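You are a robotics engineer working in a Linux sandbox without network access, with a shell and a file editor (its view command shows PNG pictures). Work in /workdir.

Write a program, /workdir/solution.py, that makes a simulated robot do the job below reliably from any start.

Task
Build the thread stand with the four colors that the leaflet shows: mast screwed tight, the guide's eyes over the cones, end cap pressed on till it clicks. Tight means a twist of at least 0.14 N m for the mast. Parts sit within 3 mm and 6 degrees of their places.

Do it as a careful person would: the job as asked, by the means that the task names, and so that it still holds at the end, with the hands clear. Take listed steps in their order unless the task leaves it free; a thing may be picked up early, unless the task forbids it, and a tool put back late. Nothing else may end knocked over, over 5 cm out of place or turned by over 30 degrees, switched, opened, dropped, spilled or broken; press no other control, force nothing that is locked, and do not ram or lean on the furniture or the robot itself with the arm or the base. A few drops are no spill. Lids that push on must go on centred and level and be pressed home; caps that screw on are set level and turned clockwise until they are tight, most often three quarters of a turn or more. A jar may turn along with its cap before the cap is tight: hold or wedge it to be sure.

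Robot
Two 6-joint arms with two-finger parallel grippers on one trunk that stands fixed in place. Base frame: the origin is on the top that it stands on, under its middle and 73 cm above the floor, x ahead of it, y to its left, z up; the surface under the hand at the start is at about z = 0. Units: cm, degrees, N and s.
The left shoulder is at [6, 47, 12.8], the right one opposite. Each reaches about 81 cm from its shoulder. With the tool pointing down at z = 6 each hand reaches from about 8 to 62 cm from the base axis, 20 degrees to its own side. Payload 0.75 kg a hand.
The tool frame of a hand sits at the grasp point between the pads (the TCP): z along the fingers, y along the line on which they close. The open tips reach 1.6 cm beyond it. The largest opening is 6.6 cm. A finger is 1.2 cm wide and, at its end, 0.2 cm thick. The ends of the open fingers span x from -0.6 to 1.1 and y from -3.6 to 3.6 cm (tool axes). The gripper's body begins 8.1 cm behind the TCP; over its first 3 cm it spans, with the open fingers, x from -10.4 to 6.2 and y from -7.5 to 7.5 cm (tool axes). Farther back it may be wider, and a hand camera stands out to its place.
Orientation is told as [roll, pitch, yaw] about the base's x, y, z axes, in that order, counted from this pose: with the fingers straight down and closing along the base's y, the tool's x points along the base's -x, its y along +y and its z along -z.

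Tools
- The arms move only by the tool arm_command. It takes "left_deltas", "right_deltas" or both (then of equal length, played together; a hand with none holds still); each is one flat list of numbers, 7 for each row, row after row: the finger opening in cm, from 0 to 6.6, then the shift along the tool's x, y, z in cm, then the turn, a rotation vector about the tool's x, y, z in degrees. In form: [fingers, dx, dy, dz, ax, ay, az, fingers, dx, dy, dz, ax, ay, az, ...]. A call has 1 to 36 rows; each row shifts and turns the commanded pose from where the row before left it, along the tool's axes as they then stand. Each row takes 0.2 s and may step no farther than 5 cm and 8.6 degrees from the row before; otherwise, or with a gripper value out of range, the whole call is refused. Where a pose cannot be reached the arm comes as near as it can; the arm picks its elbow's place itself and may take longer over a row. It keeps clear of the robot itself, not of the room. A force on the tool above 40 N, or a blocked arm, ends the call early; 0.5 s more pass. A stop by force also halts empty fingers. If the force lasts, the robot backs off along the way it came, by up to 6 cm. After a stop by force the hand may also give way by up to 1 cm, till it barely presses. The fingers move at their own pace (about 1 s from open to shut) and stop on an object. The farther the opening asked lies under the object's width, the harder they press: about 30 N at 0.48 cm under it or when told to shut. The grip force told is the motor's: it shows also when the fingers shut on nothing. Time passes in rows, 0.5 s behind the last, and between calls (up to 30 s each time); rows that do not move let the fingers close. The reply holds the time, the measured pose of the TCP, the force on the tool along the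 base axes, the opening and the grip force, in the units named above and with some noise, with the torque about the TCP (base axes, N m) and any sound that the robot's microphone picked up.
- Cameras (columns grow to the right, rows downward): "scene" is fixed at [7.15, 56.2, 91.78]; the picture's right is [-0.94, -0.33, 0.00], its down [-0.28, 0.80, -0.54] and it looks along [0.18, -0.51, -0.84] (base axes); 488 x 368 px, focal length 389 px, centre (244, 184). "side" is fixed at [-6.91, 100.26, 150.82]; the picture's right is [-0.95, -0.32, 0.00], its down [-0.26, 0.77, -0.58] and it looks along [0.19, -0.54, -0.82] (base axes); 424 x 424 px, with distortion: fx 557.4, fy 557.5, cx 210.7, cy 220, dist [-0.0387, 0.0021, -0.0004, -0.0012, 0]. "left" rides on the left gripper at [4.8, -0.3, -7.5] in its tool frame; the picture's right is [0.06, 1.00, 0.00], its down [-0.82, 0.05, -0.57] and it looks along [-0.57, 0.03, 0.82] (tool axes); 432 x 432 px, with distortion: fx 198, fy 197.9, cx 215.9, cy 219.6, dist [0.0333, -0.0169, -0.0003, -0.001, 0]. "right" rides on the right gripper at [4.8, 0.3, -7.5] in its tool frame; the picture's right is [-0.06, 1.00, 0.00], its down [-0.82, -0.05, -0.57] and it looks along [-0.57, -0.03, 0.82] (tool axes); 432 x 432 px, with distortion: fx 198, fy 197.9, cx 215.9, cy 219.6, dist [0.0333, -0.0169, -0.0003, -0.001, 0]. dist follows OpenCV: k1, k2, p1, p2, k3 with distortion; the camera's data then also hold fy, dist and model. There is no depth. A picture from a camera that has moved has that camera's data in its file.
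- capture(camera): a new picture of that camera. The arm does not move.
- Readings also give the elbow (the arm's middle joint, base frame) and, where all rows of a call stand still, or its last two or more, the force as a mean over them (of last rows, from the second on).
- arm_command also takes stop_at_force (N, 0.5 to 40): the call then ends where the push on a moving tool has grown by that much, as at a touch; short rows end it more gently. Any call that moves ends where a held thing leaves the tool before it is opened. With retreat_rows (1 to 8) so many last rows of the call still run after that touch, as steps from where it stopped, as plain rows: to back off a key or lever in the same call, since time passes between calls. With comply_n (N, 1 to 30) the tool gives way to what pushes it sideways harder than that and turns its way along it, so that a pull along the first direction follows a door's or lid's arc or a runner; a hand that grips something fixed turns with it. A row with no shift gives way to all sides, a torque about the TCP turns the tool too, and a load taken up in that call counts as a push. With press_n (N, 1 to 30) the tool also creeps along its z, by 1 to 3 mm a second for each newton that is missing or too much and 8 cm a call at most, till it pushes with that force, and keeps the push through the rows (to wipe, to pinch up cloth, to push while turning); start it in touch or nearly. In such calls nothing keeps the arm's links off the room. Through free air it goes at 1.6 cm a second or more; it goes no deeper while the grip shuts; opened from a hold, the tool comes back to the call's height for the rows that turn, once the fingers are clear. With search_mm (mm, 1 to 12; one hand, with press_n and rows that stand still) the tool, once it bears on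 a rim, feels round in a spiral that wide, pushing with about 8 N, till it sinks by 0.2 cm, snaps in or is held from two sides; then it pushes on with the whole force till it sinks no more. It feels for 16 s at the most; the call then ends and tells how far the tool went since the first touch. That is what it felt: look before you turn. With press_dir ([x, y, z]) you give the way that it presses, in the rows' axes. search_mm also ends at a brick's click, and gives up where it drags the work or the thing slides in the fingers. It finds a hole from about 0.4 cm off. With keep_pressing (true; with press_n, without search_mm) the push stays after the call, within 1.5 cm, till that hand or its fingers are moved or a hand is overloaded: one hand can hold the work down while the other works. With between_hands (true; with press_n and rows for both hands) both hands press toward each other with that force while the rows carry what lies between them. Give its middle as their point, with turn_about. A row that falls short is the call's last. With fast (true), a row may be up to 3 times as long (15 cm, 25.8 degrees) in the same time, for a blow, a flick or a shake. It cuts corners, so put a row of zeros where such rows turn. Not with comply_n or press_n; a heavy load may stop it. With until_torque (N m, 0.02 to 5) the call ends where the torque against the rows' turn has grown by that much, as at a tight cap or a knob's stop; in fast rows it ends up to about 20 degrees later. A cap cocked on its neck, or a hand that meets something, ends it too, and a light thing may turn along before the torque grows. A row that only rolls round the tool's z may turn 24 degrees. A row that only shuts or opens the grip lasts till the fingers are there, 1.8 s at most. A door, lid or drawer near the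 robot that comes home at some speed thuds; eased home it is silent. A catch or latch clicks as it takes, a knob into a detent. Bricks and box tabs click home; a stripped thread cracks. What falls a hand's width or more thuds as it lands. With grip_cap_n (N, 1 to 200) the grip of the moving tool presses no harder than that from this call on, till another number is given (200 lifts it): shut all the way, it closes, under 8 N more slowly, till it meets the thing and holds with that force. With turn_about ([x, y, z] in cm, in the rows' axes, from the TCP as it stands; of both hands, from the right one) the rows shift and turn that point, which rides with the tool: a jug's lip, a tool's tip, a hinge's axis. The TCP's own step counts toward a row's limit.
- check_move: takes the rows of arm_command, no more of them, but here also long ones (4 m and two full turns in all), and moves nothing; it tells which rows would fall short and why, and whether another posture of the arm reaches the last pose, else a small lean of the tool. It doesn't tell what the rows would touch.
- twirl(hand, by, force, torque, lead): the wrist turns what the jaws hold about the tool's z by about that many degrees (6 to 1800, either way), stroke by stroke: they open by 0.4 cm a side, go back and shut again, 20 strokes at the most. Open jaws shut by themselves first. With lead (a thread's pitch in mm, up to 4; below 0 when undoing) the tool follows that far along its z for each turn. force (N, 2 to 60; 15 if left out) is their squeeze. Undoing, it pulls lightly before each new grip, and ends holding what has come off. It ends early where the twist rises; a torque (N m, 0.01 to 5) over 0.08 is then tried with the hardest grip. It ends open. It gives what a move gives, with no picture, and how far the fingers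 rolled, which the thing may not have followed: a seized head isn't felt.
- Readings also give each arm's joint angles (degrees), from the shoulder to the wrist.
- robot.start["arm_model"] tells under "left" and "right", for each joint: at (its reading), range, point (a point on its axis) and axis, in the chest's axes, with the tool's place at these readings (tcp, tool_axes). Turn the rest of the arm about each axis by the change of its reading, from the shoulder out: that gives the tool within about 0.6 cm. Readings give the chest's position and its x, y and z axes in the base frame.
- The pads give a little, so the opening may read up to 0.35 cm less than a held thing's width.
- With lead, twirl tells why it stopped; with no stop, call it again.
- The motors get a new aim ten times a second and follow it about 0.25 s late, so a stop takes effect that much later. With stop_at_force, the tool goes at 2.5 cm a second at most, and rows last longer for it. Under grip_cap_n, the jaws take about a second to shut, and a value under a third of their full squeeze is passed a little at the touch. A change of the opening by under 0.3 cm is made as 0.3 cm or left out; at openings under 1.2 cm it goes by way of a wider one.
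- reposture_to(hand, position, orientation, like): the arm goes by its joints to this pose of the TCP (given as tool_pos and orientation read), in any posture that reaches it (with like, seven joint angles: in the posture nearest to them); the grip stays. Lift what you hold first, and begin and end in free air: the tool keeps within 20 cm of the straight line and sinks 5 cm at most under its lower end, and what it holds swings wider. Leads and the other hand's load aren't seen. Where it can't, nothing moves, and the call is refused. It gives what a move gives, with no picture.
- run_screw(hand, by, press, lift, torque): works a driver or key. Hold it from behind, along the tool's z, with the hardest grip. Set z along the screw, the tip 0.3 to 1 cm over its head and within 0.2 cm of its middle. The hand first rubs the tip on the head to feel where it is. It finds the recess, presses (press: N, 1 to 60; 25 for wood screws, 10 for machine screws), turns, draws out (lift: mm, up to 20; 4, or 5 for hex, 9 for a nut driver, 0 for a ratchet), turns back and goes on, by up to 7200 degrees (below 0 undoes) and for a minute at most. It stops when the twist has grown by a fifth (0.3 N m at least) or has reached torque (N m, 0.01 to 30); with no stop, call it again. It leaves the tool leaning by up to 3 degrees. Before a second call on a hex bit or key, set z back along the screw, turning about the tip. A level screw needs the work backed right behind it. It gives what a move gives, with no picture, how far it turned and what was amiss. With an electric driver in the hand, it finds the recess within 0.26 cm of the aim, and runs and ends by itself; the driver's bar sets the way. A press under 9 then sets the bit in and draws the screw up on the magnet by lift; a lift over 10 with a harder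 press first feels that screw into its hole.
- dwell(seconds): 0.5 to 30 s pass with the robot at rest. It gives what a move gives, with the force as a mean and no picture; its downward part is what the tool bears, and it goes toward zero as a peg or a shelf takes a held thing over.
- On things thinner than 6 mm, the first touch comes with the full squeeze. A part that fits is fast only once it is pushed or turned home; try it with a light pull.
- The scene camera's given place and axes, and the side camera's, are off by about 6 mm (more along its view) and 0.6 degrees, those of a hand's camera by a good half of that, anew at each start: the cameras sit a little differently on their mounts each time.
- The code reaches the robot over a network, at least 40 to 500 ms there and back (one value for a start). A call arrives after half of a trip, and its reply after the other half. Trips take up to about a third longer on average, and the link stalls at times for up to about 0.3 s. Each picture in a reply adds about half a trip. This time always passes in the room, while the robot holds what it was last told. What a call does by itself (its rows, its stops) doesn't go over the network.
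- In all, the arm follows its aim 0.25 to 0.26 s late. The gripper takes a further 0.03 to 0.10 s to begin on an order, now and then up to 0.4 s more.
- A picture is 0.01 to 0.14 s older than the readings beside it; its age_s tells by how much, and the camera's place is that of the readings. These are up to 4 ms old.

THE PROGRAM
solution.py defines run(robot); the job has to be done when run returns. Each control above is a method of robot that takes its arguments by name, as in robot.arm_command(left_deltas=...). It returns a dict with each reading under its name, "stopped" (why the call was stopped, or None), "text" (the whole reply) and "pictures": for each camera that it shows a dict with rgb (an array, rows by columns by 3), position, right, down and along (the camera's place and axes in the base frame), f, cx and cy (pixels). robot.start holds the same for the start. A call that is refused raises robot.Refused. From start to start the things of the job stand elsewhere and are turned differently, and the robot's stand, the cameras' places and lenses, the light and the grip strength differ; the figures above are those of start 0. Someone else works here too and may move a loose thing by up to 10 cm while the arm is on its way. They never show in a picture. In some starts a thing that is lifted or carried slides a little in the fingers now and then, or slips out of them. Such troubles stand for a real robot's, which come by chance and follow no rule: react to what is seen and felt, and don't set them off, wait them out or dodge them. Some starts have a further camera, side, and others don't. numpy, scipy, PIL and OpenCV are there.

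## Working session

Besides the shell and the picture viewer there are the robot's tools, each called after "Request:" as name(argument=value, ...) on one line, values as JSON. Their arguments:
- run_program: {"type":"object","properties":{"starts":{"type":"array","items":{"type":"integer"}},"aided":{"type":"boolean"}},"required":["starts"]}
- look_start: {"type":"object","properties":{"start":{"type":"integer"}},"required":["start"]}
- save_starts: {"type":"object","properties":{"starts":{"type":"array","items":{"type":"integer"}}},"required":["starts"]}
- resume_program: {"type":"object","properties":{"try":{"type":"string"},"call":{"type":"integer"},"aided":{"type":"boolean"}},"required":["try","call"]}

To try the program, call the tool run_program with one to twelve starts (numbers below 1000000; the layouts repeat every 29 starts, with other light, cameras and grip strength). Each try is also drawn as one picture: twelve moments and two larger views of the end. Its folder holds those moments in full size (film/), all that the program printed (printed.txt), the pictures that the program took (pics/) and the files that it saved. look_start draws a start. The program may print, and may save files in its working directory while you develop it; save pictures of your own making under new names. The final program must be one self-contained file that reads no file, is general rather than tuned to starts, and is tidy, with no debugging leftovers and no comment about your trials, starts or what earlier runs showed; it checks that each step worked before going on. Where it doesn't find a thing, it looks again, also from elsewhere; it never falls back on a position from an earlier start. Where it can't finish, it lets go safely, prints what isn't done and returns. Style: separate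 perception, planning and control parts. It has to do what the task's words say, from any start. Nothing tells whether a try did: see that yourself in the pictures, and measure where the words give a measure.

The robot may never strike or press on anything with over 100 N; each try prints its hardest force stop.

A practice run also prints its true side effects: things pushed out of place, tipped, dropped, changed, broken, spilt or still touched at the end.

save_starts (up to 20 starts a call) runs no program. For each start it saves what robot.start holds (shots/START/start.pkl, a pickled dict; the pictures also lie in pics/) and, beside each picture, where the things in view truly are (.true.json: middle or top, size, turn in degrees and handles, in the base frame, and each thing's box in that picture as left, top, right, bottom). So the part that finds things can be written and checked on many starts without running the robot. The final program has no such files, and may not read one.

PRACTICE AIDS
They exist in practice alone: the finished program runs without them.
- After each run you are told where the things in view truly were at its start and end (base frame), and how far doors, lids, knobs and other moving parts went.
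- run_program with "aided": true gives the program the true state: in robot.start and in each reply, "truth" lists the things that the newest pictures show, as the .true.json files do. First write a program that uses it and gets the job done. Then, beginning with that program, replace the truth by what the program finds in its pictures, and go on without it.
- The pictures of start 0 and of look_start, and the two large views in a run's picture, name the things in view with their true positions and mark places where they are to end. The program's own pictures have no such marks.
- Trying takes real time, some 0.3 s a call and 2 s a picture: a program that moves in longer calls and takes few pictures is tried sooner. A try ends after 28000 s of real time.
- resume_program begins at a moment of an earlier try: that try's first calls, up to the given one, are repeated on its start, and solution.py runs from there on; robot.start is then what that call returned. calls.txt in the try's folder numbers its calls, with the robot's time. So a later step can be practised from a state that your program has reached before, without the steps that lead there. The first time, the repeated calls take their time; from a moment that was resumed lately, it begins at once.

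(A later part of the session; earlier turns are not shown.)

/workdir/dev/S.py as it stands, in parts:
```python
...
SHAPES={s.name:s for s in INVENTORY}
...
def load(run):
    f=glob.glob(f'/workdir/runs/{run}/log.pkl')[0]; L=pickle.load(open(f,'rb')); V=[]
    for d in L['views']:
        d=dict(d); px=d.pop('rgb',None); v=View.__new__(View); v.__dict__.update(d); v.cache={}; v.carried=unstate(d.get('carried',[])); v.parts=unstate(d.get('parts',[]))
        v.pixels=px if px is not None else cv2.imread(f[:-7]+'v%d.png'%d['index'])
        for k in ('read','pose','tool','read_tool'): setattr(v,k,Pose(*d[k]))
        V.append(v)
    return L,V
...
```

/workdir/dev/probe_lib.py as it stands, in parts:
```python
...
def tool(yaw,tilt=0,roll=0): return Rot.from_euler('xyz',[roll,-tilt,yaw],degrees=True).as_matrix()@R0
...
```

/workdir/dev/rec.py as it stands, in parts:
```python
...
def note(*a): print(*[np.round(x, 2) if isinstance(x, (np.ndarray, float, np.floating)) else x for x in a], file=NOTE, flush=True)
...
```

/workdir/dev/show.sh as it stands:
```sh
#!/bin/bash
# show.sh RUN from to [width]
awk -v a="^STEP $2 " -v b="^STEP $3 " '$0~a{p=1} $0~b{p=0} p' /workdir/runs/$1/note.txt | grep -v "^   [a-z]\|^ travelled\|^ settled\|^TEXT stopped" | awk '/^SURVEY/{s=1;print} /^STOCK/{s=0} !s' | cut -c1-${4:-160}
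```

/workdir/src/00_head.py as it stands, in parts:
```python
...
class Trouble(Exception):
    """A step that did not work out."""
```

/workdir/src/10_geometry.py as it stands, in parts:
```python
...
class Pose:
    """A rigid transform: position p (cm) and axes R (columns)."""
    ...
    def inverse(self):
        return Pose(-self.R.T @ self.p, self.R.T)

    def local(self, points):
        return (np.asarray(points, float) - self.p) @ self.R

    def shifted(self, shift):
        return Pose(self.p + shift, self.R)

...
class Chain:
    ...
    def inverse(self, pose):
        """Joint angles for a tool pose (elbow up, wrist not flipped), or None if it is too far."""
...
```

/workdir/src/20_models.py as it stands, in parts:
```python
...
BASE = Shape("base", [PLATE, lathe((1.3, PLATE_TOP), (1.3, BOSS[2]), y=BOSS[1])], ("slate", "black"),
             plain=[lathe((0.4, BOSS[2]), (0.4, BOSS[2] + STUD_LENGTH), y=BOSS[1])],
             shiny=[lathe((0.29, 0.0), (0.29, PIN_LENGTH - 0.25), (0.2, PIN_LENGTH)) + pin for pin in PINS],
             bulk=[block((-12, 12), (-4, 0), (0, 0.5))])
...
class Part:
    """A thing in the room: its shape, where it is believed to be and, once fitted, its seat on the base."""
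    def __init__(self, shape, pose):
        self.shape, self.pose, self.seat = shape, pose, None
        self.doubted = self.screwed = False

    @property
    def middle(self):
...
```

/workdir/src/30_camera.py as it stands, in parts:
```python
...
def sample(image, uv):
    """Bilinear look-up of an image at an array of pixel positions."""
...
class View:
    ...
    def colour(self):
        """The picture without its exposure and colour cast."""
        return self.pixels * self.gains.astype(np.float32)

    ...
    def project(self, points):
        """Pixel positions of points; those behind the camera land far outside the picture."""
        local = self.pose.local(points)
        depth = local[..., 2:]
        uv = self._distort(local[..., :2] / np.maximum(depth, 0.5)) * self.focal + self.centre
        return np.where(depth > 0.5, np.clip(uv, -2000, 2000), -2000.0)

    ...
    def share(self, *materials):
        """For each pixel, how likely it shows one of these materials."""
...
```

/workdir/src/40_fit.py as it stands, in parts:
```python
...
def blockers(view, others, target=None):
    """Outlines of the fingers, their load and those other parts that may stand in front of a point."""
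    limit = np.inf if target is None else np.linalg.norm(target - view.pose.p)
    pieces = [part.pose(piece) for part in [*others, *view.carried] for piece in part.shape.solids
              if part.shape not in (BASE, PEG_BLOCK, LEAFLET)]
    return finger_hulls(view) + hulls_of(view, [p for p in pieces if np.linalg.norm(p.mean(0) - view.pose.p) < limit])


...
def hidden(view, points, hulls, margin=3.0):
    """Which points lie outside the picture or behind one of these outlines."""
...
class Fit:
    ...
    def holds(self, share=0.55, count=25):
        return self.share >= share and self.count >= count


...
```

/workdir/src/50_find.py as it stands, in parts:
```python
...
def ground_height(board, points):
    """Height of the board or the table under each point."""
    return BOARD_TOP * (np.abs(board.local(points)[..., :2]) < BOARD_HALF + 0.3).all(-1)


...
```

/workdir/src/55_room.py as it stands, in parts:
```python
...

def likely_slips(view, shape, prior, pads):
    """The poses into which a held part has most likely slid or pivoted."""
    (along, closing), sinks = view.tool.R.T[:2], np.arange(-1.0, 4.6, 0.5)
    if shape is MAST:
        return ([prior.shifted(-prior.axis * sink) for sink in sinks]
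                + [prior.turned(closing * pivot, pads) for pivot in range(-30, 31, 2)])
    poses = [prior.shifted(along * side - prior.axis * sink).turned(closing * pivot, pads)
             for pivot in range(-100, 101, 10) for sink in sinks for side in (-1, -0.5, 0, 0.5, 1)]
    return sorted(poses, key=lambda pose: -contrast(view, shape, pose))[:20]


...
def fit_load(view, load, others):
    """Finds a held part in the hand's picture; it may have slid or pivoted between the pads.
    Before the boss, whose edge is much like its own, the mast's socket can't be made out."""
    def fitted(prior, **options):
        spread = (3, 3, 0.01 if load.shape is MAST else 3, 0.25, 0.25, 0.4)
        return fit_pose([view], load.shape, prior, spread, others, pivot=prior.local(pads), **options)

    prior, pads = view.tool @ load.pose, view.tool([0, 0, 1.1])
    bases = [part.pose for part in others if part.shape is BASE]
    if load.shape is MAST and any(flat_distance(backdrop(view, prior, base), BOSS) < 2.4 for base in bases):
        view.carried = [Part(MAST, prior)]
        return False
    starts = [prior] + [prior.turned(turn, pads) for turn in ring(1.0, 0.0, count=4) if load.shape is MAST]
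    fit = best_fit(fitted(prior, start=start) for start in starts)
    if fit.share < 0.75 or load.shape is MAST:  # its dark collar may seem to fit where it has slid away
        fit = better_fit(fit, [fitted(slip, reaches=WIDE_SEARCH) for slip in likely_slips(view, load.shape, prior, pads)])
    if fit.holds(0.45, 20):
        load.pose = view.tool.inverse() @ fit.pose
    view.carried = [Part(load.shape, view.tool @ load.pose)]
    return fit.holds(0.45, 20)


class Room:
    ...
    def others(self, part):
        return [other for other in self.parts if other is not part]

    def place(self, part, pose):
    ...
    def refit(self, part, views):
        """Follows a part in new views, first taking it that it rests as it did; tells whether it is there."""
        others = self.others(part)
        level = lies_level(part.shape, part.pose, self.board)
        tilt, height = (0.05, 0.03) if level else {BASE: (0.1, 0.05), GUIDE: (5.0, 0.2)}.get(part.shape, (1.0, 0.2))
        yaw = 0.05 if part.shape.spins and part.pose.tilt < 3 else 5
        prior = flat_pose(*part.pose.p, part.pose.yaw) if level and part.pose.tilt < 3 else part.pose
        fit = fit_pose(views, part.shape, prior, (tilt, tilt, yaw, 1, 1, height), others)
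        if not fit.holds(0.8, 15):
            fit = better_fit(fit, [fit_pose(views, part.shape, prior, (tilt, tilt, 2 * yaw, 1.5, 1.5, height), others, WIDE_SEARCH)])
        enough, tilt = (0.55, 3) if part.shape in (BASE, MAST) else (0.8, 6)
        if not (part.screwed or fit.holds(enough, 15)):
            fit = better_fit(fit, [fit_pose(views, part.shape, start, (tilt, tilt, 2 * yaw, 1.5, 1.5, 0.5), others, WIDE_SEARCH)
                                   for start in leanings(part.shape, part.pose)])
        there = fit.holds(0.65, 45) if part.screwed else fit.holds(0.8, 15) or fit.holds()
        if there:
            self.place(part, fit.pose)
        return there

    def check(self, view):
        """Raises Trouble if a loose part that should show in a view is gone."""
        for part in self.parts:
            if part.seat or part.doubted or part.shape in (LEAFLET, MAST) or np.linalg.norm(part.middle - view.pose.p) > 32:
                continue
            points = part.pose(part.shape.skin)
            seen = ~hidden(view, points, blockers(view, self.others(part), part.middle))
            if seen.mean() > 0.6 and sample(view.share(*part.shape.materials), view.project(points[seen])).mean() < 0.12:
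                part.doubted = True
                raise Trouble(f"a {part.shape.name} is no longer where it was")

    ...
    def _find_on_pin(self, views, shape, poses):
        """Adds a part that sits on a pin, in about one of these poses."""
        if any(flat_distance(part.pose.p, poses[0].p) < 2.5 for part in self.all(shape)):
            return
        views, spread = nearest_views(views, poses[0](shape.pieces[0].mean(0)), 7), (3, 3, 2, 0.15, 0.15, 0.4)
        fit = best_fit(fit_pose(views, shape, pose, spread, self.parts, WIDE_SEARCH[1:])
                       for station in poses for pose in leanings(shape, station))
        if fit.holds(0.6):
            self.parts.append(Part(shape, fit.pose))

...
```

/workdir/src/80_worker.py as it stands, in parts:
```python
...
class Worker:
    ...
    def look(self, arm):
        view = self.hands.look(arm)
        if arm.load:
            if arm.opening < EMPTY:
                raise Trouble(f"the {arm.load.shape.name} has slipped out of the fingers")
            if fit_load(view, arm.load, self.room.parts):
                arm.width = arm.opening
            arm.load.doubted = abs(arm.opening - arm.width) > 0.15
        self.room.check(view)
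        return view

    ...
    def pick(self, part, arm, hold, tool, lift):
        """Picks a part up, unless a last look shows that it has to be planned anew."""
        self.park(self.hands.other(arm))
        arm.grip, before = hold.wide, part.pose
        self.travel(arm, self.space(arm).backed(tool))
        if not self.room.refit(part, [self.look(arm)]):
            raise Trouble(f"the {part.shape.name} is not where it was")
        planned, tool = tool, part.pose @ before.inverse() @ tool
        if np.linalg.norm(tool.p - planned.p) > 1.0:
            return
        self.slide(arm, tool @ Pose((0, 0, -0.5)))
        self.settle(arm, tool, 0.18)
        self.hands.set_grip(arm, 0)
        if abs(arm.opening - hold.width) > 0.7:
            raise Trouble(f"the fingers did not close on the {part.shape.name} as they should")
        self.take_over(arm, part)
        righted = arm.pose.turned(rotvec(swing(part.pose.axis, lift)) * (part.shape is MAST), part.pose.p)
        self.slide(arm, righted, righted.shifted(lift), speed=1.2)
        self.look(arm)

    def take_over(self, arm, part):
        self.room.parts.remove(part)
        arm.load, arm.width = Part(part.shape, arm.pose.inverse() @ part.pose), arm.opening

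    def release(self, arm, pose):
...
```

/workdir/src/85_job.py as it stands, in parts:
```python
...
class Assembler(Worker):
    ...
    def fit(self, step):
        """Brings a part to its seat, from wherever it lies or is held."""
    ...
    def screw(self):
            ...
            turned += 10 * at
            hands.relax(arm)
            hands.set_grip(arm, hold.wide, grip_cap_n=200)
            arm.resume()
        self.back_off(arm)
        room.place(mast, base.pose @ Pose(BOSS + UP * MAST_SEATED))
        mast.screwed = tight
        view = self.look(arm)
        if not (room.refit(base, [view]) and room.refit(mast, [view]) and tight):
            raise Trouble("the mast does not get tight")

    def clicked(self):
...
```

```bash
cd /workdir && dev/show.sh 038_start105 8 9 200 | grep -v "^  #" | head -90
```

```text
STEP 8 mast MB 268
PICK mast left lean 15 p[26.66 41.59  2.48] t0.5/173 y-89.8 q [ 13. -38. 126.   3.  77. -10.]
 refit mast v67 1 p[26.58 41.68  2.54] t0.2/-115 y-89.8 moved [-0.07  0.09  0.06] 0.89/154 
 load v68 slid [ 0.02 -0.1   0.01] turned [-0.07 -0.59  0.02] 0.93/70 WIDE  g2.50
INSERT left q [60. 27. 50. -2. 89.  9.]
 blind v69 g2.50
 load v70 slid [-0.02 -0.04  0.07] turned [-0.01  0.09  0.  ] 0.95/72 WIDE  g2.50
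 refit base v70 1 p[29.51  1.84  0.94] t0.0/-96 y-89.8 moved [-0.03 -0.03 -0.  ] 0.99/71 
FEEL False off [ 0.03 -0.34] h [ 0.93  0.79  0.57  0.22  0.15  0.1   0.04  0.02  0.02  0.1  -0.07 -0.09 -0.09] side [0.07 0.07 0.01 0.11 0.12 0.27 0.21 0.24 0.23 0.55 0.34 0.13 0.13] Fz 1.3
 blind v71 g2.50
 load v72 slid [ 0.    0.03 -0.05] turned [ 0.24 -1.24 -0.05] 0.89/66 WIDE  g2.50
 refit base v72 1 p[29.53  1.86  0.94] t0.0/-96 y-89.8 moved [ 0.01  0.03 -0.  ] 0.99/71 
FEEL False off [ 0.19 -0.29] h [0.66 0.62 0.37 0.14 0.14 0.18 0.11 0.14 0.15 0.13 0.01] side [0.1  0.09 0.19 0.25 0.25 0.29 0.26 0.18 0.26 0.34 0.1 ] Fz 1.7
 blind v73 g2.50
 load v74 slid [ 0.   -0.02  0.02] turned [ 0.11 -0.13 -0.02] 0.89/67 WIDE  g2.50
 refit base v74 1 p[29.52  1.89  0.93] t0.0/-73 y-89.8 moved [-0.01  0.03 -0.01] 0.99/132 
FEEL False off [ 0.   -0.04] h [ 0.66  0.65  0.36  0.19  0.18  0.17 -0.05 -0.05 -0.06] side [0.03 0.03 0.03 0.1  0.09 0.09 0.04 0.33 0.3 ] Fz 7.5
 blind v75 g2.48
 load v76 slid [ 0.02 -0.   -0.01] turned [ 0.06 -0.08 -0.01] 0.93/70 WIDE  g2.48
 refit base v76 1 p[29.52  1.91  0.93] t0.0/-98 y-89.8 moved [ 0.    0.01 -0.  ] 0.99/74 
AIMED [0.   0.04 0.  ]
FEEL False off [-0.01 -0.  ] h [ 1.08  0.86  0.54  0.41  0.16 -0.06 -0.06 -0.06] side [0.15 0.01 0.11 0.02 0.04 0.01 0.12 0.14] Fz 1.9
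 blind v77 g2.48
 load v78 slid [-0.02  0.01  0.01] turned [ 0.01 -0.01 -0.  ] 0.91/68 WIDE  g2.48
 refit base v78 1 p[29.51  1.92  0.93] t0.0/-94 y-89.7 moved [-0.01  0.02 -0.  ] 0.99/74 
FEEL False off [0.04 0.06] h [ 0.89  0.65  0.35  0.36  0.35  0.34  0.21  0.16  0.06 -0.06 -0.06] side [0.08 0.22 0.24 0.18 0.14 0.08 0.19 0.35 0.07 0.15 0.15] Fz -1.5
 blind v79 g2.48
 load v80 slid [-0.01  0.01 -0.  ] turned [-0.1   0.11  0.02] 0.92/68 WIDE  g2.48
 refit base v80 1 p[29.53  1.91  0.92] t0.0/-86 y-89.8 moved [ 0.02 -0.01 -0.  ] 0.99/132 
AIMED [-0.08 -0.04  0.  ]
FEEL False off [-0.1  -0.06] h [ 0.62  0.62  0.24  0.22  0.14  0.14  0.15  0.17  0.22  0.03 -0.05 -0.06 -0.06] side [0.06 0.18 0.19 0.15 0.16 0.17 0.19 0.07 0.31 0.36 0.12 0.1  0.21] Fz 3.3
 blind v81 g2.48
 load v82 slid [-0.02 -0.03 -0.03] turned [ 0.3   0.12 -0.06] 0.88/66 WIDE  g2.48
 refit base v82 1 p[29.53  1.88  0.92] t0.0/-95 y-89.9 moved [ 0.   -0.03 -0.  ] 0.99/74 
AIMED [ 0.04 -0.04  0.  ]
FEEL False off [0.01 0.1 ] h [ 0.8   0.68  0.45  0.36  0.22 -0.02 -0.05 -0.04] side [0.09 0.22 0.03 0.05 0.06 0.1  0.25 0.17] Fz 6.4
 blind v83 g2.48
 load v84 slid [-0.01  0.01 -0.04] turned [-0.19 -0.35  0.04] 0.92/68 WIDE  g2.48
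 refit base v84 1 p[29.52  1.88  0.92] t0.0/-98 y-89.8 moved [-0.01 -0.   -0.  ] 0.99/75 
AIMED [ 0.   -0.08  0.  ]
FEEL False off [-0.18 -0.13] h [0.53 0.54 0.3  0.3  0.21 0.16 0.02 0.02 0.02 0.02 0.01] side [0.08 0.12 0.17 0.16 0.05 0.25 0.2  0.22 0.22 0.27 0.21] Fz 2.1
 blind v85 g2.48
 load v86 slid [ 0.04 -0.03  0.07] turned [ 0.06  0.09 -0.01] 0.92/69 WIDE  g2.48
 refit base v86 1 p[29.53  1.86  0.92] t0.0/-92 y-89.9 moved [ 0.01 -0.02 -0.  ] 0.99/75 
AIMED [ 0.04 -0.08  0.  ]
FEEL False off [0.04 0.28] h [ 0.72  0.38  0.4   0.41  0.13  0.01 -0.07 -0.04] side [0.08 0.28 0.18 0.04 0.34 0.09 0.28 0.31] Fz 6.3
 blind v87 g2.48
 load v88 slid [-0.01  0.03 -0.  ] turned [-0.06  0.78  0.01] 0.89/67 WIDE  g2.48
 refit base v88 1 p[29.52  1.9   0.91] t0.0/-76 y-89.8 moved [-0.01  0.04 -0.01] 0.99/134 
AIMED [ 0.04 -0.08  0.  ]
FEEL False off [-0.07  0.04] h [ 1.01  0.89  0.62  0.28  0.   -0.06 -0.06] side [0.07 0.05 0.22 0.02 0.04 0.08 0.08] Fz 5.6
 blind v89 g2.48
 load v90 slid [ 0.   -0.02 -0.03] turned [ 0.03  0.03 -0.01] 0.95/71 WIDE  g2.48
 refit base v90 1 p[29.51  1.86  0.91] t0.0/-93 y-89.8 moved [-0.01 -0.04 -0.  ] 0.99/73 
AIMED [ 0.12 -0.08  0.  ]
FEEL False off [-0.14  0.15] h [ 0.66  0.58  0.53  0.21 -0.04 -0.02 -0.03] side [0.21 0.03 0.13 0.19 0.21 0.09 0.38] Fz 9.1
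 blind v91 g2.48
 load v92 slid [-0.02  0.01 -0.02] turned [-0.03  0.98  0.  ] 0.91/70 WIDE  g2.48
 refit base v92 1 p[29.52  1.85  0.91] t0.0/-95 y-89.8 moved [ 0.01 -0.01 -0.  ] 0.99/73 
AIMED [ 0.12 -0.08  0.  ]
FEEL False off [-0.12  0.06] h [ 0.51  0.49  0.19  0.05  0.08  0.1   0.04  0.04 -0.01 -0.01] side [0.12 0.12 0.11 0.41 0.19 0.25 0.25 0.13 0.09 0.16] Fz 2.1
 blind v93 g2.48
 load v94 slid [-0.   -0.01  0.01] turned [-0.03  0.05  0.01] 0.92/69 WIDE  g2.48
 refit base v94 1 p[29.52  1.87  0.91] t0.0/-95 y-89.8 moved [-0.    0.02 -0.  ] 0.99/126 
AIMED [ 0.16 -0.08  0.  ]
FEEL False off [ 0.01 -0.  ] h [ 0.44  0.4   0.29  0.17  0.09  0.11  0.02 -0.01 -0.01 -0.01] side [0.11 0.07 0.08 0.2  0.29 0.05 0.25 0.01 0.01 0.02] Fz 3.9
 blind v95 g2.48
 load v96 slid [0.02 0.01 0.02] turned [ 0.09 -0.41 -0.02] 0.95/71 WIDE  g2.48
 refit base v96 1 p[29.52  1.89  0.91] t0.0/-85 y-89.8 moved [ 0.    0.02 -0.  ] 0.99/125 
AIMED [-0.16  0.08  0.  ]
FEEL False off [ 0.2 -0.2] h [0.76 0.52 0.3  0.32 0.28 0.27 0.15 0.21 0.21 0.09] side [0.11 0.2  0.16 0.15 0.07 0.08 0.39 0.12 0.28 0.23] Fz 1.9
 blind v97 g2.48
 load v98 slid [-0.01 -0.   -0.01] turned [-0.07 -0.03  0.02] 0.92/70 WIDE  g2.48
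 refit base v98 1 p[29.52  1.9   0.9 ] t0.0/-95 y-89.8 moved [-0.  0. -0.] 0.99/125 
AIMED [-0.16  0.12  0.  ]
FEEL True off [-0.06  0.2 ] h [ 0.7   0.47  0.44  0.1  -0.01  0.01 -0.41 -0.38 -0.64] side [0.06 0.03 0.04 0.15 0.14 0.27 0.21 0.11 0.19] Fz 4.2
 blind v99 g2.48
 blind v100 g2.48
LOWER True [ 0.11 -0.14 -0.03] F [  6.8 -11.9   4.6]
THREAD [  0.27   0.26 -80.28] [-0.05  0.01 -0.03] [-0.34 -0.3   0.08]
 refit mast v101 1 p[33.21  1.96  4.21] t0.5/-135 y-118.2 moved [-0.06  0.05 -0.04] 0.90/149 
 refit base v101 1 p[29.52  1.88  0.9 ] t0.0/-124 y-89.9 moved [-0.   -0.02 -0.  ] 0.95/84 
SEATED mast p[-0.08 -0.06 -0.03] t0.5/-45 y-28.3
SCREW
 refit base v102 1 p[29.52  1.89  0.9 ] t0.0/-100 y-89.7 moved [ 0.01  0.02 -0.  ] 0.99/113 
 refit mast v102 1 p[33.17  1.94  4.17] t0.4/-144 y-118.0 moved [-0.04 -0.05 -0.04] 0.85/150 
TIGHTEN True left [0.4  0.06 0.4 ] lean 16.27
 refit base v103 1 p[29.53  1.87  0.9 ] t0.0/-176 y-89.9 moved [ 0.   -0.02  0.  ] 0.99/94 
 refit mast v103 1 p[33.1   1.86  3.69] t0.2/-174 y-89.9 moved [-0.17 -0.02 -0.01] 0.80/142 
```

```bash
cd /workdir && python3 - <<'E'
import re
p='src/55_room.py'; s=open(p).read()
s=s.replace('''def likely_slips(view''','''def filling(views, shape, pose, others):
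    """How much of a shape the views would show in this pose, and how much of that has its colour."""
    points, shown = pose(shape.skin), []
    for view in views:
        seen = ~hidden(view, points, blockers(view, others, pose(shape.middle)))
        shown.extend(sample(view.share(*shape.materials), view.project(points[seen])))
    return len(shown) / len(points), np.sum(shown) / (len(shown) + 1)


def unsunk(view, shape, pose, board):
    """A pose that lies too deep is drawn out of the ground along the line of sight."""
    corners, sight = pose(shape.corners), view.pose.p - pose(shape.middle)
    return pose.shifted(sight / sight[2] * max(0.0, ground_height(board, corners).min() - corners[:, 2].min()))


def likely_slips(view''')
s=s.replace('''    if fit.holds(0.45, 20):
        load.pose = view.tool.inverse() @ fit.pose
    view.carried = [Part(load.shape, view.tool @ load.pose)]
    return fit.holds(0.45, 20)
''','''    load.unseen = 0 if fit.holds(0.45, 20) else load.unseen + 1
    if not load.unseen:
        load.pose = view.tool.inverse() @ fit.pose
    view.carried = [Part(load.shape, view.tool @ load.pose)]
    return not load.unseen
''')
s=s.replace('''            self.place(part, fit.pose)
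        return there''','''            self.place(part, fit.pose if part.shape is BASE else unsunk(views[0], part.shape, fit.pose, self.board))
        return there''')
s=s.replace('''            points = part.pose(part.shape.skin)
            seen = ~hidden(view, points, blockers(view, self.others(part), part.middle))
            if seen.mean() > 0.6 and sample(view.share(*part.shape.materials), view.project(points[seen])).mean() < 0.12:
''','''            shown, coloured = filling([view], part.shape, part.pose, self.others(part))
            if shown > 0.6 and coloured < 0.12:
''')
s=s.replace('''        if fit.holds(0.6):
            self.parts.append''','''        if fit.holds() and filling(views, shape, fit.pose, self.parts)[1] > 0.25:
            self.parts.append''')
open(p,'w').write(s)
p='src/20_models.py'; s=open(p).read()
s=s.replace('''        self.doubted = self.screwed = False
''','''        self.doubted = self.screwed = False
        self.unseen = 0  # looks in a row that did not show it in the fingers
''')
open(p,'w').write(s)
p='src/80_worker.py'; s=open(p).read()
s=s.replace("arm.load.doubted = abs(arm.opening - arm.width) > 0.15","arm.load.doubted = abs(arm.opening - arm.width) > 0.15 or arm.load.unseen > 1")
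s=s.replace("        self.take_over(arm, part)\n","        self.take_over(arm, part, tool.p)\n")
s=s.replace('''    def take_over(self, arm, part):
        self.room.parts.remove(part)
        arm.load, arm.width = Part(part.shape, arm.pose.inverse() @ part.pose), arm.opening
''','''    def take_over(self, arm, part, grasped):
        """Makes a part the arm's load. The fingers have centred its point `grasped` between them."""
        self.room.parts.remove(part)
        pose = (arm.pose.inverse() @ part.pose).shifted([0, -arm.pose.local(grasped)[1], 0])
        arm.load, arm.width = Part(part.shape, pose), arm.opening
''')
open(p,'w').write(s)
E
grep -n "def shifted" -A3 src/10_geometry.py; dev/show.sh 038_start101 6 7 200 | grep -v "^  #" | head -40; dev/show.sh 038_start108 4 5 200 | grep -v "^  #" | head -20;  grep -n "black cone\|blue cone" runs/038_start101/note.txt | grep -v refit | head -20
```

```text
75:    def shifted(self, shift):
76-        return Pose(self.p + shift, self.R)
77-
78-    def raised(self, height):
STEP 6 black cone MB 265
PICK black cone right lean 52 p[ 33.68 -45.8    2.86] t96.1/-97 y83.0 q [ -37.   15.  128.   40.   69. -146.]
 refit black cone v54 1 p[ 33.68 -45.8    2.86] t96.1/-97 y83.0 moved [0. 0. 0.] 0.54/73 0.67/89 FAILED
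TROUBLE the black cone is not where it was ['persist', 'do', 'fit', 'outer', 'pick']
SURVEY 0
STOCK 15 board [34.73  1.79 -0.09] 
PICK black cone right lean 52 p[ 33.76 -45.81   2.86] t96.1/-97 y83.0 q [ -37.   15.  128.   40.   69. -146.]
 refit black cone v71 1 p[ 33.76 -45.81   2.86] t96.1/-97 y83.0 moved [0. 0. 0.] 0.55/73 0.65/87 FAILED
TROUBLE the black cone is not where it was ['persist', 'do', 'fit', 'outer', 'pick']
SURVEY 1
STOCK 15 board [34.73  1.8  -0.08] 
PICK black cone right lean 52 p[ 33.76 -45.86   2.85] t96.1/-97 y83.0 q [ -37.   15.  128.   40.   69. -146.]
 refit black cone v88 1 p[ 33.68 -46.03   2.64] t96.7/-97 y74.9 moved [-0.08 -0.17 -0.21] 0.54/73 0.82/112 
 load v89 slid [0. 0. 0.] turned [-0. -0. -0.] 0.39/60 WIDE LOST g4.18
PUTDOWN right p[ 13.56 -15.19   6.86] t136.8/-89 y-91.7
 load v90 slid [ 0.09  0.14 -0.41] turned [0.76 1.23 0.05] 0.75/117 WIDE  g4.18
 refit black cone v91 1 p[ 13.68 -14.13  -0.01] t0.0/-43 y-88.3 moved [ 0.02  0.1  -0.01] 0.79/101 0.80/102 
PICK black cone left lean 20 p[ 13.68 -14.13  -0.01] t0.0/-43 y-88.3 q [82. 44. 55.  2. 62. -7.]
 refit black cone v92 1 p[ 13.71 -14.08  -0.04] t0.0/162 y-88.3 moved [ 0.04  0.04 -0.03] 0.97/146 
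 load v93 slid [-0.11  0.04 -0.01] turned [0.09 0.19 0.18] 0.89/132   g4.55
INSERT left q [ 65.  13. 101.  -4.  46.   9.]
 load v94 slid [-0.01 -0.03  0.06] turned [0.29 0.07 0.58] 0.98/129   g4.55
 refit base v94 1 p[25.16  0.61  0.85] t0.4/-164 y100.3 moved [ 0.03 -0.03 -0.  ] 0.98/88 
FEEL False off [-0.12  0.24] h [ 1.04  0.7   0.48  0.34 -0.25 -0.29 -0.31] side [0.12 0.05 0.06 0.02 0.27 0.03 0.11] Fz 1.9
 load v95 slid [ 0.   -0.01 -0.06] turned [ 0.35 -0.02  1.  ] 0.99/136   g4.55
 refit base v95 1 p[25.15  0.63  0.85] t0.4/-164 y100.3 moved [-0.02  0.02  0.01] 0.98/83 
AIMED [ 0.12 -0.2   0.  ]
FEEL True off [-0.03  0.  ] h [ 0.97  0.66  0.44  0.32  0.05 -0.25 -0.36 -0.55] side [0.13 0.09 0.02 0.07 0.12 0.04 0.03 0.04] Fz 2.8
 load v96 slid [ 0.02 -0.02  0.05] turned [ 0.4  -0.05  0.96] 0.98/131   g4.55
 load v97 slid [-0.02  0.   -0.01] turned [0.22 0.5  0.59] 0.98/129   g4.55
LOWER True [ 0.21 -0.06 -0.05] F [-1.3  2.5  9. ]
 refit black cone v98 1 p[27.06  4.54  2.85] t0.2/151 y-59.9 moved [ 0.09 -0.22 -0.08] 0.94/127 
 refit base v98 1 p[25.15  0.63  0.86] t0.4/-165 y100.4 moved [0.01 0.01 0.01] 0.99/110 
SEATED black cone p[-0.25 -0.04 -0.09] t0.3/-66 y-160.3
STEP 4 blue cone MB 268
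PICK blue cone right lean 20 p[ 43.81 -28.44   0.91] t0.0/101 y-0.0 q [  19.   25.   86.   16.   82. -131.]
 refit blue cone v46 1 p[ 43.81 -28.44   0.91] t0.0/101 y-0.0 moved [0. 0. 0.] 0.00/0 0.00/0 FAILED
TROUBLE the blue cone is not where it was ['persist', 'do', 'fit', 'outer', 'pick']
SURVEY 0
STOCK 15 board [34.95 -3.19 -0.35] 
PICK blue cone right lean 20 p[ 42.22 -22.44   0.9 ] t0.0/11 y0.0 q [  28.   29.   79.   15.   86. -136.]
 refit blue cone v63 1 p[ 42.23 -22.39   0.87] t0.0/31 y0.0 moved [ 0.02  0.05 -0.03] 0.92/134 
 load v64 slid [-0.03  0.07  0.04] turned [-0.26  0.11 -0.63] 0.98/134   g4.33
INSERT right q [68. 37. 62.  2. 61. -6.]
 load v65 slid [ 0.07 -0.05 -0.01] turned [-0.38  0.16 -0.65] 0.81/112   g4.33
 refit base v65 1 p[30.28 -3.09  0.93] t0.0/-114 y-90.4 moved [0.01 0.11 0.  ] 0.99/90 
FEEL True off [ 0.02 -0.08] h [ 0.71  0.63  0.26  0.26  0.04 -0.17 -0.48 -0.63] side [0.11 0.1  0.12 0.1  0.09 0.06 0.08 0.09] Fz 0.3
 load v66 slid [ 0.03 -0.02 -0.01] turned [-0.32 -0.11 -1.04] 0.84/117   g4.33
 load v67 slid [-0.01  0.01 -0.01] turned [-0.11  0.62 -0.15] 0.78/107   g4.33
LOWER True [-0.16  0.17  0.01] F [1.4 2.1 5.3]
 refit blue cone v68 1 p[27.95  8.38  2.89] t0.4/13 y-86.6 moved [ 0.15  0.2  -0.09] 0.88/129 
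 refit base v68 1 p[30.29 -3.15  0.94] t0.0/-126 y-90.4 moved [ 0.01 -0.07  0.01] 0.99/114 
SEATED blue cone p[-0.27  0.14 -0.09] t0.4/103 y3.8
18:   blue cone p[ 35.52 -31.45   0.91] t0.0/-161 y0.0 
19:   black cone p[ 33.68 -45.8    2.86] t96.1/-97 y83.0 
168:STEP 4 blue cone MB 265
169:PICK blue cone right lean 0 p[ 35.52 -31.45   0.91] t0.0/-161 y0.0 q [ 28.   2. 117.   0.  61.   9.]
204:SEATED blue cone p[ 0.14  0.02 -0.01] t0.2/-129 y-59.1
239:STEP 6 black cone MB 265
240:PICK black cone right lean 52 p[ 33.68 -45.8    2.86] t96.1/-97 y83.0 q [ -37.   15.  128.   40.   69. -146.]
244:TROUBLE the black cone is not where it was ['persist', 'do', 'fit', 'outer', 'pick']
277:   black cone p[ 33.76 -45.81   2.86] t96.1/-97 y83.0 
284:   blue cone p[29.58 -9.85  2.93] t0.3/-133 y41.1 
286:PICK black cone right lean 52 p[ 33.76 -45.81   2.86] t96.1/-97 y83.0 q [ -37.   15.  128.   40.   69. -146.]
292:TROUBLE the black cone is not where it was ['persist', 'do', 'fit', 'outer', 'pick']
325:   black cone p[ 33.76 -45.86   2.85] t96.1/-97 y83.0 
332:   blue cone p[29.58 -9.85  2.9 ] t0.3/-131 y41.1 
334:PICK black cone right lean 52 p[ 33.76 -45.86   2.85] t96.1/-97 y83.0 q [ -37.   15.  128.   40.   69. -146.]
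356:PICK black cone left lean 20 p[ 13.68 -14.13  -0.01] t0.0/-43 y-88.3 q [82. 44. 55.  2. 62. -7.]
403:SEATED black cone p[-0.25 -0.04 -0.09] t0.3/-66 y-160.3
```

```bash
cd /workdir && dev/show.sh 038_start100 8 10 200 | grep -v "^  #" | head -50; grep -B6 -A6 "LOWER False" runs/038_start105/note.txt runs/038_start106/note.txt | cut -d- -f2- | cut -c1-220
```

```text
STEP 8 mast MB 267
PICK mast left lean 0 p[26.75 41.6   2.65] t5.6/96 y-89.6 q [  5. -29. 119.   5.  89.  -5.]
 refit mast v78 1 p[26.74 41.7   2.66] t5.6/94 y-90.0 moved [-0.01  0.1   0.01] 0.95/159 
 load v79 slid [-0.03 -0.08  0.03] turned [-0.03 -0.11 -0.  ] 0.97/64 WIDE  g2.50
INSERT left q [ 70.  24.  55.   0. 103.   3.]
 blind v80 g2.50
 load v81 slid [-0.04  0.05 -0.  ] turned [-0.19 -0.04 -0.01] 0.95/57 WIDE  g2.50
 refit base v81 1 p[25.56  3.3   0.89] t0.4/-157 y89.2 moved [ 0.02 -0.04 -0.  ] 0.95/101 
FEEL True off [-0.01  0.06] h [ 0.74  0.6   0.3   0.3   0.18  0.22  0.23  0.21  0.06 -0.12 -0.16 -0.49 -0.8 ] side [0.42 0.14 0.11 0.27 0.13 0.21 0.17 0.1  0.02 0.12 0.18 0.06 0.41] Fz -2.8
 blind v82 g2.50
 blind v83 g2.50
LOWER True [-0.07  0.76  0.08] F [  4.5 -10.3   4.5]
THREAD [   2.52   -3.37 -160.23] [-0.55  0.02 -0.08] [0.35 0.01 0.07]
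 refit mast v84 1 p[21.65  3.07  4.2 ] t0.3/74 y-147.7 moved [-0.14 -0.28 -0.01] 0.92/153 
 refit base v84 1 p[25.21  3.17  0.89] t0.4/-156 y90.6 moved [-0.35 -0.13 -0.  ] 0.92/93 
SEATED mast p[-0.05 -0.21 -0.01] t0.6/-46 y121.7
SCREW
 refit base v85 1 p[25.21  3.16  0.89] t0.4/-156 y90.8 moved [ 0.   -0.01  0.  ] 0.97/87 
 refit mast v85 1 p[21.59  3.18  4.26] t0.1/-148 y-147.5 moved [-0.06  0.13  0.06] 0.83/133 
TIGHTEN True left [-0.01  0.13  0.28] lean 0.63
 refit base v86 1 p[25.21  3.15  0.89] t0.4/-156 y90.6 moved [ 0.   -0.01 -0.  ] 0.97/98 
 refit mast v86 1 p[21.45  3.11  3.67] t0.4/-156 y90.6 moved [0. 0. 0.] 0.49/67 0.52/75 FAILED
TROUBLE the mast does not get tight ['outer', 'persist', 'do', 'outer', 'screw']
SURVEY 0
STOCK 15 board [34.44  1.98  0.24] 
SEATED mast p[ 0.    0.   -0.54] t0.0/-20 y0.0
SCREW
 refit base v103 1 p[25.22  3.14  0.89] t0.4/-157 y90.8 moved [ 0.02 -0.03  0.  ] 0.97/86 
 refit mast v103 1 p[21.56  3.16  3.8 ] t0.1/-36 y90.8 moved [0.11 0.08 0.13] 0.88/140 
TIGHTEN True left [-0.08 -0.09  0.3 ] lean 0.49
 refit base v104 1 p[25.23  3.17  0.89] t0.4/-157 y90.6 moved [ 0.01  0.04 -0.01] 0.97/85 
 refit mast v104 1 p[21.61  3.08  3.58] t0.3/63 y90.6 moved [ 0.14 -0.05 -0.09] 0.76/113 0.76/113 
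STEP 9 thread guide MB 267
PICK thread guide left lean 10 p[45.99  1.99  0.92] t0.0/-51 y-89.7 q [53. 49. 51. -8. 74. 55.]
 refit thread guide v105 1 p[45.97  1.96  0.87] t0.0/169 y-89.8 moved [-0.02 -0.04 -0.05] 0.94/333 
TROUBLE the fingers did not close on the thread guide as they should ['persist', 'do', 'fit', 'outer', 'pick']
SURVEY 0
STOCK 15 board [34.44  1.98  0.24] 
PICK thread guide left lean 10 p[42.32 10.3   0.92] t0.0/88 y-93.1 q [45. 40. 69.  7. 79. 40.]
 refit thread guide v122 1 p[42.29 10.27  0.9 ] t0.0/124 y-93.1 moved [-0.03 -0.03 -0.02] 0.97/378 
 load v123 slid [ 0.   -0.1   0.05] turned [-0.3  -0.3  -0.04] 0.96/247   g1.10
INSERT left q [  72.   23.   53.  -11.  101. -110.]
 load v124 slid [-0.02  0.12 -0.03] turned [ 0.29  0.23 -0.11] 0.95/233   g1.10
 load v125 slid [0.04 0.01 0.04] turned [-0.23 -0.12 -0.11] 0.95/248   g1.10
 refit base v125 1 p[25.21  3.09  0.88] t0.3/-158 y90.8 moved [ 0.01 -0.07 -0.  ] 0.94/59 
 refit mast v125 1 p[21.59  2.99  3.57] t0.3/64 y90.8 moved [0. 0. 0.] 0.56/68 0.32/37 FAILED
 load v126 slid [-0.02  0.02 -0.02] turned [-0.02  0.15  0.01] 0.95/246   g1.10
 refit base v126 1 p[25.21  3.13  0.87] t0.3/-159 y90.7 moved [-0.    0.04 -0.01] 0.93/63 
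 refit mast v126 1 p[21.57  3.02  3.69] t0.6/59 y90.7 moved [-0.01 -0.01  0.12] 0.79/103 0.51/54 
FEEL True off [ 0. -0.] h [ 0.6   0.57  0.39  0.12 -0.08 -0.31 -0.46 -0.69] side [0.05 0.04 0.06 0.07 0.09 0.06 0.01 0.06] Fz 2.2
  #569 806.7s  l n1 [30.1, 1.43, 28.31] [8.1, 29.3, -176.8] F[-0.4, 2.7, 0.3] T[-0.08, -0.09, -0.03] g1.09/29 
  #570 807.6s  l n1 [30.16, 1.43, 28.19] [7.8, 29.5, -176.9] F[0.5, -1.1, 1.5] T[-0.01, 0.08, 0.0] g1.09/29 
  #571 808.5s  l n1 [30.17, 1.43, 27.69] [6.7, 29.2, -177.5] F[-3.0, 8.9, -4.7] T[-0.16, -0.17, -0.09] g1.09/29 
FEEL True off [-0.   -0.01] h [ 0.46  0.39  0.43  0.49  0.25  0.01 -0.1  -0.62] side [0.03 0.16 0.1  0.13 0.06 0.07 0.01 0.02] Fz -4.7
 load v112 slid [-0.05 -0.05  0.04] turned [-1.99  3.09 -0.41] 0.95/143   g1.09
  #573 810.5s  l n5 [30.13, 1.46, 26.57] [9.2, 30.2, -177.0] F[2.7, -10.1, 8.1] T[0.39, 0.03, 0.09] g1.09/29 
10.1   8.1]
  #574 812.4s  l n6 [30.19, 1.53, 30.17] [9.7, 30.5, -176.6] F[-2.7, 10.1, -6.2] T[-0.17, -0.15, -0.04] g1.09/29 
 load v113 slid [-0.08  0.   -0.01] turned [-0.86  0.54 -0.34] 0.95/127   g1.09
  #576 814.2s  l n4 [28.58, -1.13, 30.18] [9.9, 30.6, -176.1] F[-2.9, 12.5, -8.3] T[-0.17, -0.03, -0.13] g1.09/29 
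 load v114 slid [ 0.02 -0.02 -0.01] turned [-0.59 -0.13  0.06] 0.94/125   g1.09
 refit base v114 1 p[29.55  1.88  0.9 ] t0.0/115 y-89.7 moved [-0.02  0.   -0.  ] 0.98/45 
 refit mast v114 1 p[33.1   1.85  3.73] t0.2/-107 y-89.7 moved [-0.02 -0.07  0.04] 0.91/153 
-
  #41 67.2s  l n1 [24.27, -8.77, 11.38] [-0.9, -9.4, -60.2] F[2.6, -9.2, 2.6] T[0.12, 0.04, -0.02] g3.74/33 
  #42 68.0s  l n1 [24.32, -8.64, 11.03] [-0.4, -9.2, -60.2] F[2.4, -8.2, 2.1] T[-0.15, 0.04, -0.02] g3.74/32 
  #43 68.8s  l n1 [24.22, -8.62, 10.67] [-0.6, -9.0, -60.2] F[3.9, -10.3, 1.6] T[0.16, -0.04, 0.02] g3.74/33 
FEEL True off [0.06 0.05] h [ 0.03  0.04  0.03  0.07 -0.28 -0.64] side [0.27 0.14 0.14 0.1  0.07 0.09] Fz 1.6
 load v21 slid [0.06 0.04 0.03] turned [ 0.12  0.25 -0.05] 0.93/116   g3.74
  #45 71.3s  l n9 [24.29, -8.69, 6.17] [-0.3, -9.5, -60.3] F[-0.9, 2.5, 4.8] T[0.2, 0.11, 0.01] g3.72/33 
0.9  2.5  4.8]
  #46 73.7s  l n9 [24.27, -8.72, 13.47] [-0.4, -10.0, -60.3] F[-3.1, 10.6, -3.6] T[-0.15, -0.12, 0.0] g3.70/32 
 load v22 slid [-0.   -0.05 -0.01] turned [0.12 0.39 0.04] 0.92/113   g3.70
 refit base v22 1 p[22.6   2.39  0.88] t0.2/-121 y83.6 moved [-0.03  0.05 -0.  ] 0.96/191 
AIMED [-0.04 -0.04  0.  ]
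  #48 75.1s  l n3 [24.21, -8.81, 12.4] [-0.1, -10.6, -60.4] F[1.5, -5.6, 1.9] T[0.16, -0.04, -0.02] g3.70/32 
  #49 75.8s  l n1 [24.2, -8.67, 12.33] [0.1, -10.2, -60.5] F[1.9, -2.4, 1.7] T[-0.16, 0.0, -0.02] g3.70/32 
```

```bash
cd /workdir/dev && cat t61.py && python3 t61.py 038_start101:54,88,89 038_start100:86,125
```

```text
from S import *
def marked(v,parts,sc=1.15,gain=1.3):
    im=bgr(v,sc,gain); carried=v.carried
    for p in parts+carried:
        if p.shape in (LEAFLET,PEG_BLOCK) or np.linalg.norm(p.middle-v.pose.p)>30: continue
        others=[q for q in parts if q is not p]; v.carried=[] if p in carried else carried
        if p.shape in CONES.values() and p.seat or p.shape is HOLDER and p.seat: continue
        for P,nr,ins,ex in outlines(v,p.shape,p.pose,blockers(v,others,None if p.shape is BASE else p.pose(p.shape.pieces[0].mean(0))),[]):
            uv=v.project(P); off,q=find_edges(v,uv,nr,ins,2); ok=(abs(off)<1)&(q>.3)
            for m,col in ((ok,(0,255,0)),(~ok&(q>.3),(0,0,255)),(q<=.3,(255,0,255))):
                for u in uv[m]: cv2.circle(im,tuple(np.round((u+.5)*sc-.5).astype(int)),1,col,-1)
    v.carried=carried
    return im
if __name__=='__main__':
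  ims=[]
  for a in sys.argv[1:]:
    run,idx=a.split(':'); L,V=load(run)
    for i in map(int,idx.split(',')):
        v=V[i]; im=marked(v,v.parts); cv2.putText(im,str(i),(5,20),0,.7,(0,255,255),2); ims.append(im)
  while len(ims)%3: ims.append(ims[0]*0)
  cv2.imwrite('/workdir/v/m.png',np.vstack([np.hstack(ims[i:i+3]) for i in range(0,len(ims),3)]))
```

View /workdir/v/m.png

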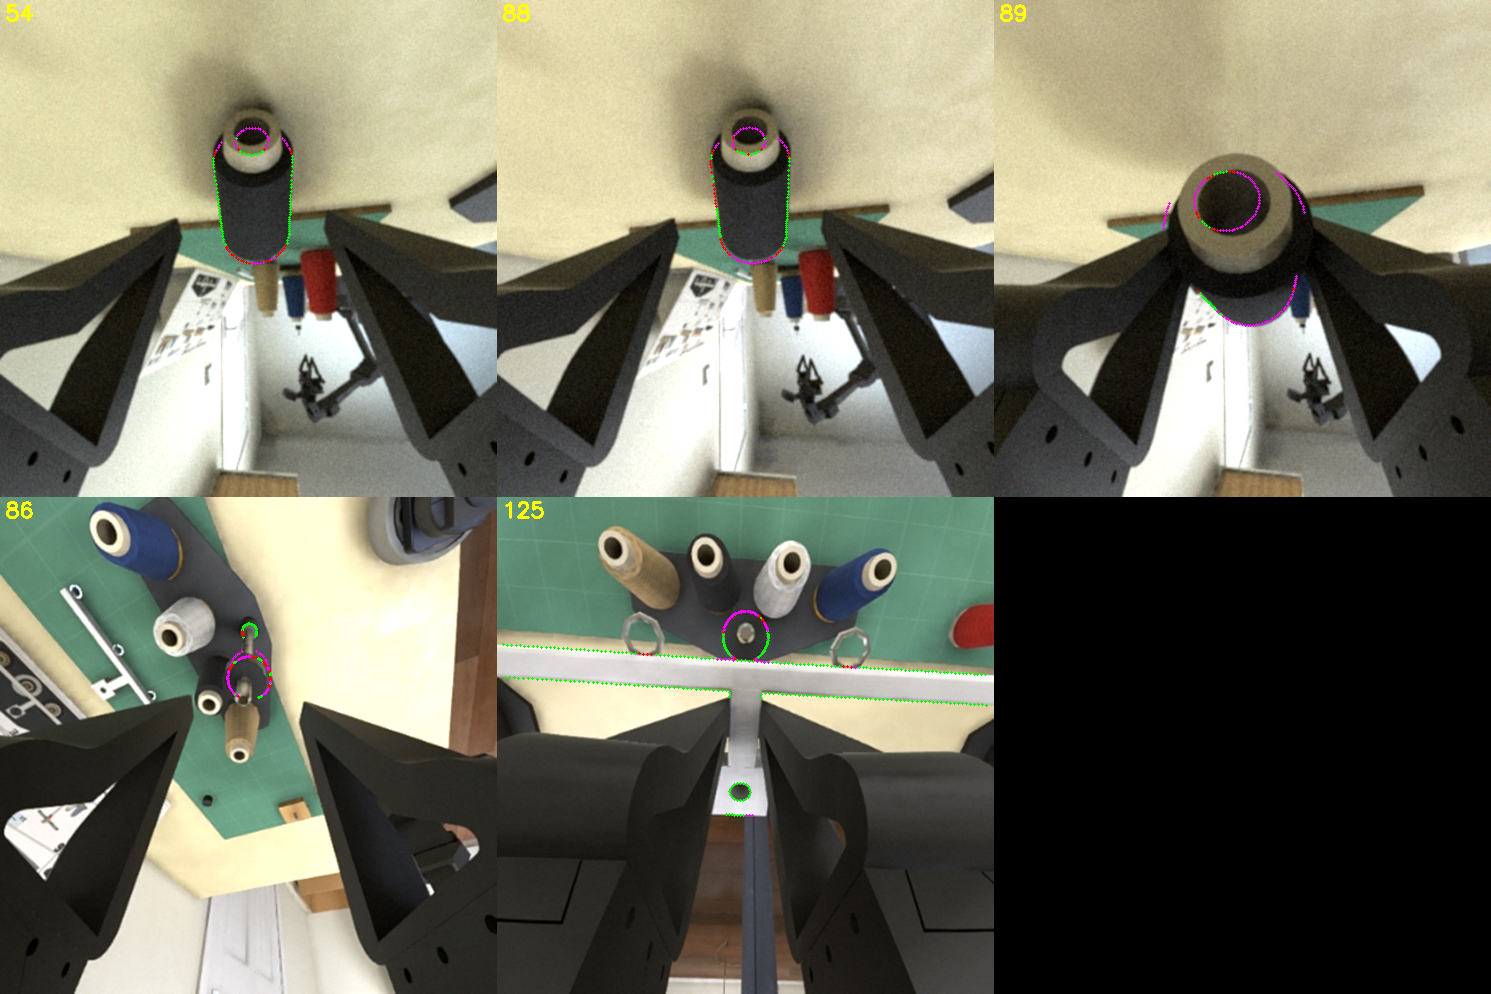

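```bash
cd /workdir && python3 - <<'E'
p='src/80_worker.py'; s=open(p).read()
s=s.replace('''        if not self.room.refit(part, [self.look(arm)]):
            raise Trouble(f"the {part.shape.name} is not where it was")
''','''        views = [self.look(arm)]
        if not self.room.refit(part, views) and filling(views, part.shape, part.pose, self.room.others(part))[1] < 0.55:
            raise Trouble(f"the {part.shape.name} is not where it was")
''')
open(p,'w').write(s)
p='src/85_job.py'; s=open(p).read()
s=s.replace('''        if not (room.refit(base, [view]) and room.refit(mast, [view]) and tight):
            raise Trouble("the mast does not get tight")
''','''        if not (room.refit(base, [view]) and tight):
            raise Trouble("the mast does not get tight")
        room.refit(mast, [view])
''')
open(p,'w').write(s)
E
cat > dev/t99.py <<'E'
# filling at pick looks, and the effect of unsunk
from S import *
import re,os,multiprocessing as mp
def work(run):
    L,V=load(run); out=[]; txt=open(f'/workdir/runs/{run}/note.txt').read().split('\n'); pick=None
    for l in txt:
        if l.startswith('PICK'): pick=l
        elif pick and l.startswith(' refit'):
            i=int(re.search(r' v(\d+) ',l).group(1)); v=V[i]; pick=None
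            name,_,old,new=next(f for f in L['fits'] if f[1]==[i]); sh=SHAPES[name]; old,new=Pose(*old),Pose(*new)
            others=[p for p in v.parts if not(p.shape is sh and np.linalg.norm(p.pose.p-old.p)<.01)]
            out.append((name,'FAILED' in l,filling([v],sh,old,others)[1],np.linalg.norm(new.p-old.p),np.linalg.norm(unsunk(v,sh,new,Pose(*v.board)).p-new.p),run,i)); v.cache={}
    return out
if __name__=='__main__':
    runs=[os.path.basename(d[:-8]) for d in sorted(glob.glob('/workdir/runs/03[3-8]_start*/log.pkl'))]
    with mp.Pool(2) as P: R=sum(P.map(work,runs,1),[])
    for n in sorted({r[0] for r in R}):
        x=[r for r in R if r[0]==n]; print(n,len(x),'fill',np.percentile([r[2] for r in x if not r[1]],[0,10,50]),'unsunk',np.percentile([r[4] for r in x],[50,90,100]),'failed',['%.2f'%r[2] for r in x if r[1]])
    print([(r[0],round(r[4],2),r[5],r[6]) for r in R if r[4]>.25])
E
cd dev && python3 t99.py
```

```text
Traceback (most recent call last):
  File "/workdir/dev/t99.py", line 16, in <module>
    with mp.Pool(2) as P: R=sum(P.map(work,runs,1),[])
                            ~~~^^^^^^^^^^^^^^^^^^^^^^^
TypeError: can only concatenate list (not "NoneType") to list
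```

```bash
cd /workdir/dev && cat -A t99.py | sed -n 1,18p | cut -c1-120; ls ../runs/03[3-8]_start*/log.pkl | wc -l
```

```text
# filling at pick looks, and the effect of unsunk$
from S import *$
import re,os,multiprocessing as mp$
def work(run):$
    L,V=load(run); out=[]; txt=open(f'/workdir/runs/{run}/note.txt').read().split('\n'); pick=None$
    for l in txt:$
        if l.startswith('PICK'): pick=l$
        elif pick and l.startswith(' refit'):$
            i=int(re.search(r' v(\d+) ',l).group(1)); v=V[i]; pick=None$
            name,_,old,new=next(f for f in L['fits'] if f[1]==[i]); sh=SHAPES[name]; old,new=Pose(*old),Pose(*new)$
            others=[p for p in v.parts if not(p.shape is sh and np.linalg.norm(p.pose.p-old.p)<.01)]$
            out.append((name,'FAILED' in l,filling([v],sh,old,others)[1],np.linalg.norm(new.p-old.p),np.linalg.norm(unsu
    return out$
if __name__=='__main__':$
    runs=[os.path.basename(d[:-8]) for d in sorted(glob.glob('/workdir/runs/03[3-8]_start*/log.pkl'))]$
    with mp.Pool(2) as P: R=sum(P.map(work,runs,1),[])$
    for n in sorted({r[0] for r in R}):$
        x=[r for r in R if r[0]==n]; print(n,len(x),'fill',np.percentile([r[2] for r in x if not r[1]],[0,10,50]),'unsun
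39
```

```bash
cd /workdir/dev && python3 - <<'E'
s=open('t99.py').read()
s=s.replace("name,_,old,new=next(f for f in L['fits'] if f[1]==[i]); sh","F=[f for f in L['fits'] if f[1]==[i]]\n            if not F: continue\n            name,_,old,new=F[0]; sh")
open('t99.py','w').write(s)
E
python3 t99.py
```

```text
beige cone 50 fill [0.59 0.6  0.68] unsunk [0.   0.01 0.02] failed []
black cone 46 fill [0.21 0.38 0.53] unsunk [0.02 0.1  0.85] failed ['0.52', '0.49']
blue cone 48 fill [0.44 0.54 0.62] unsunk [0.02 0.18 0.59] failed ['0.65', '0.16']
cone holder 152 fill [0.71 0.9  0.94] unsunk [0.   0.   0.03] failed []
end cap 38 fill [0.34 0.49 0.52] unsunk [0.03 0.2  0.68] failed []
mast 37 fill [0.33 0.4  0.5 ] unsunk [0. 0. 0.] failed []
thread guide 69 fill [0.74 0.76 0.85] unsunk [0.02 0.05 0.08] failed []
white cone 38 fill [0.22 0.43 0.61] unsunk [0.   0.01 0.02] failed ['0.14']
[('end cap', np.float64(0.31), '033_start1', 101), ('blue cone', np.float64(0.59), '033_start13', 62), ('blue cone', np.float64(0.47), '033_start14', 57), ('blue cone', np.float64(0.47), '033_start14', 78), ('black cone', np.float64(0.53), '033_start14', 92), ('black cone', np.float64(0.26), '034_start5', 52), ('black cone', np.float64(0.58), '034_start6', 65), ('blue cone', np.float64(0.58), '038_start100', 42), ('black cone', np.float64(0.85), '038_start101', 88), ('end cap', np.float64(0.68), '038_start103', 104)]
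```

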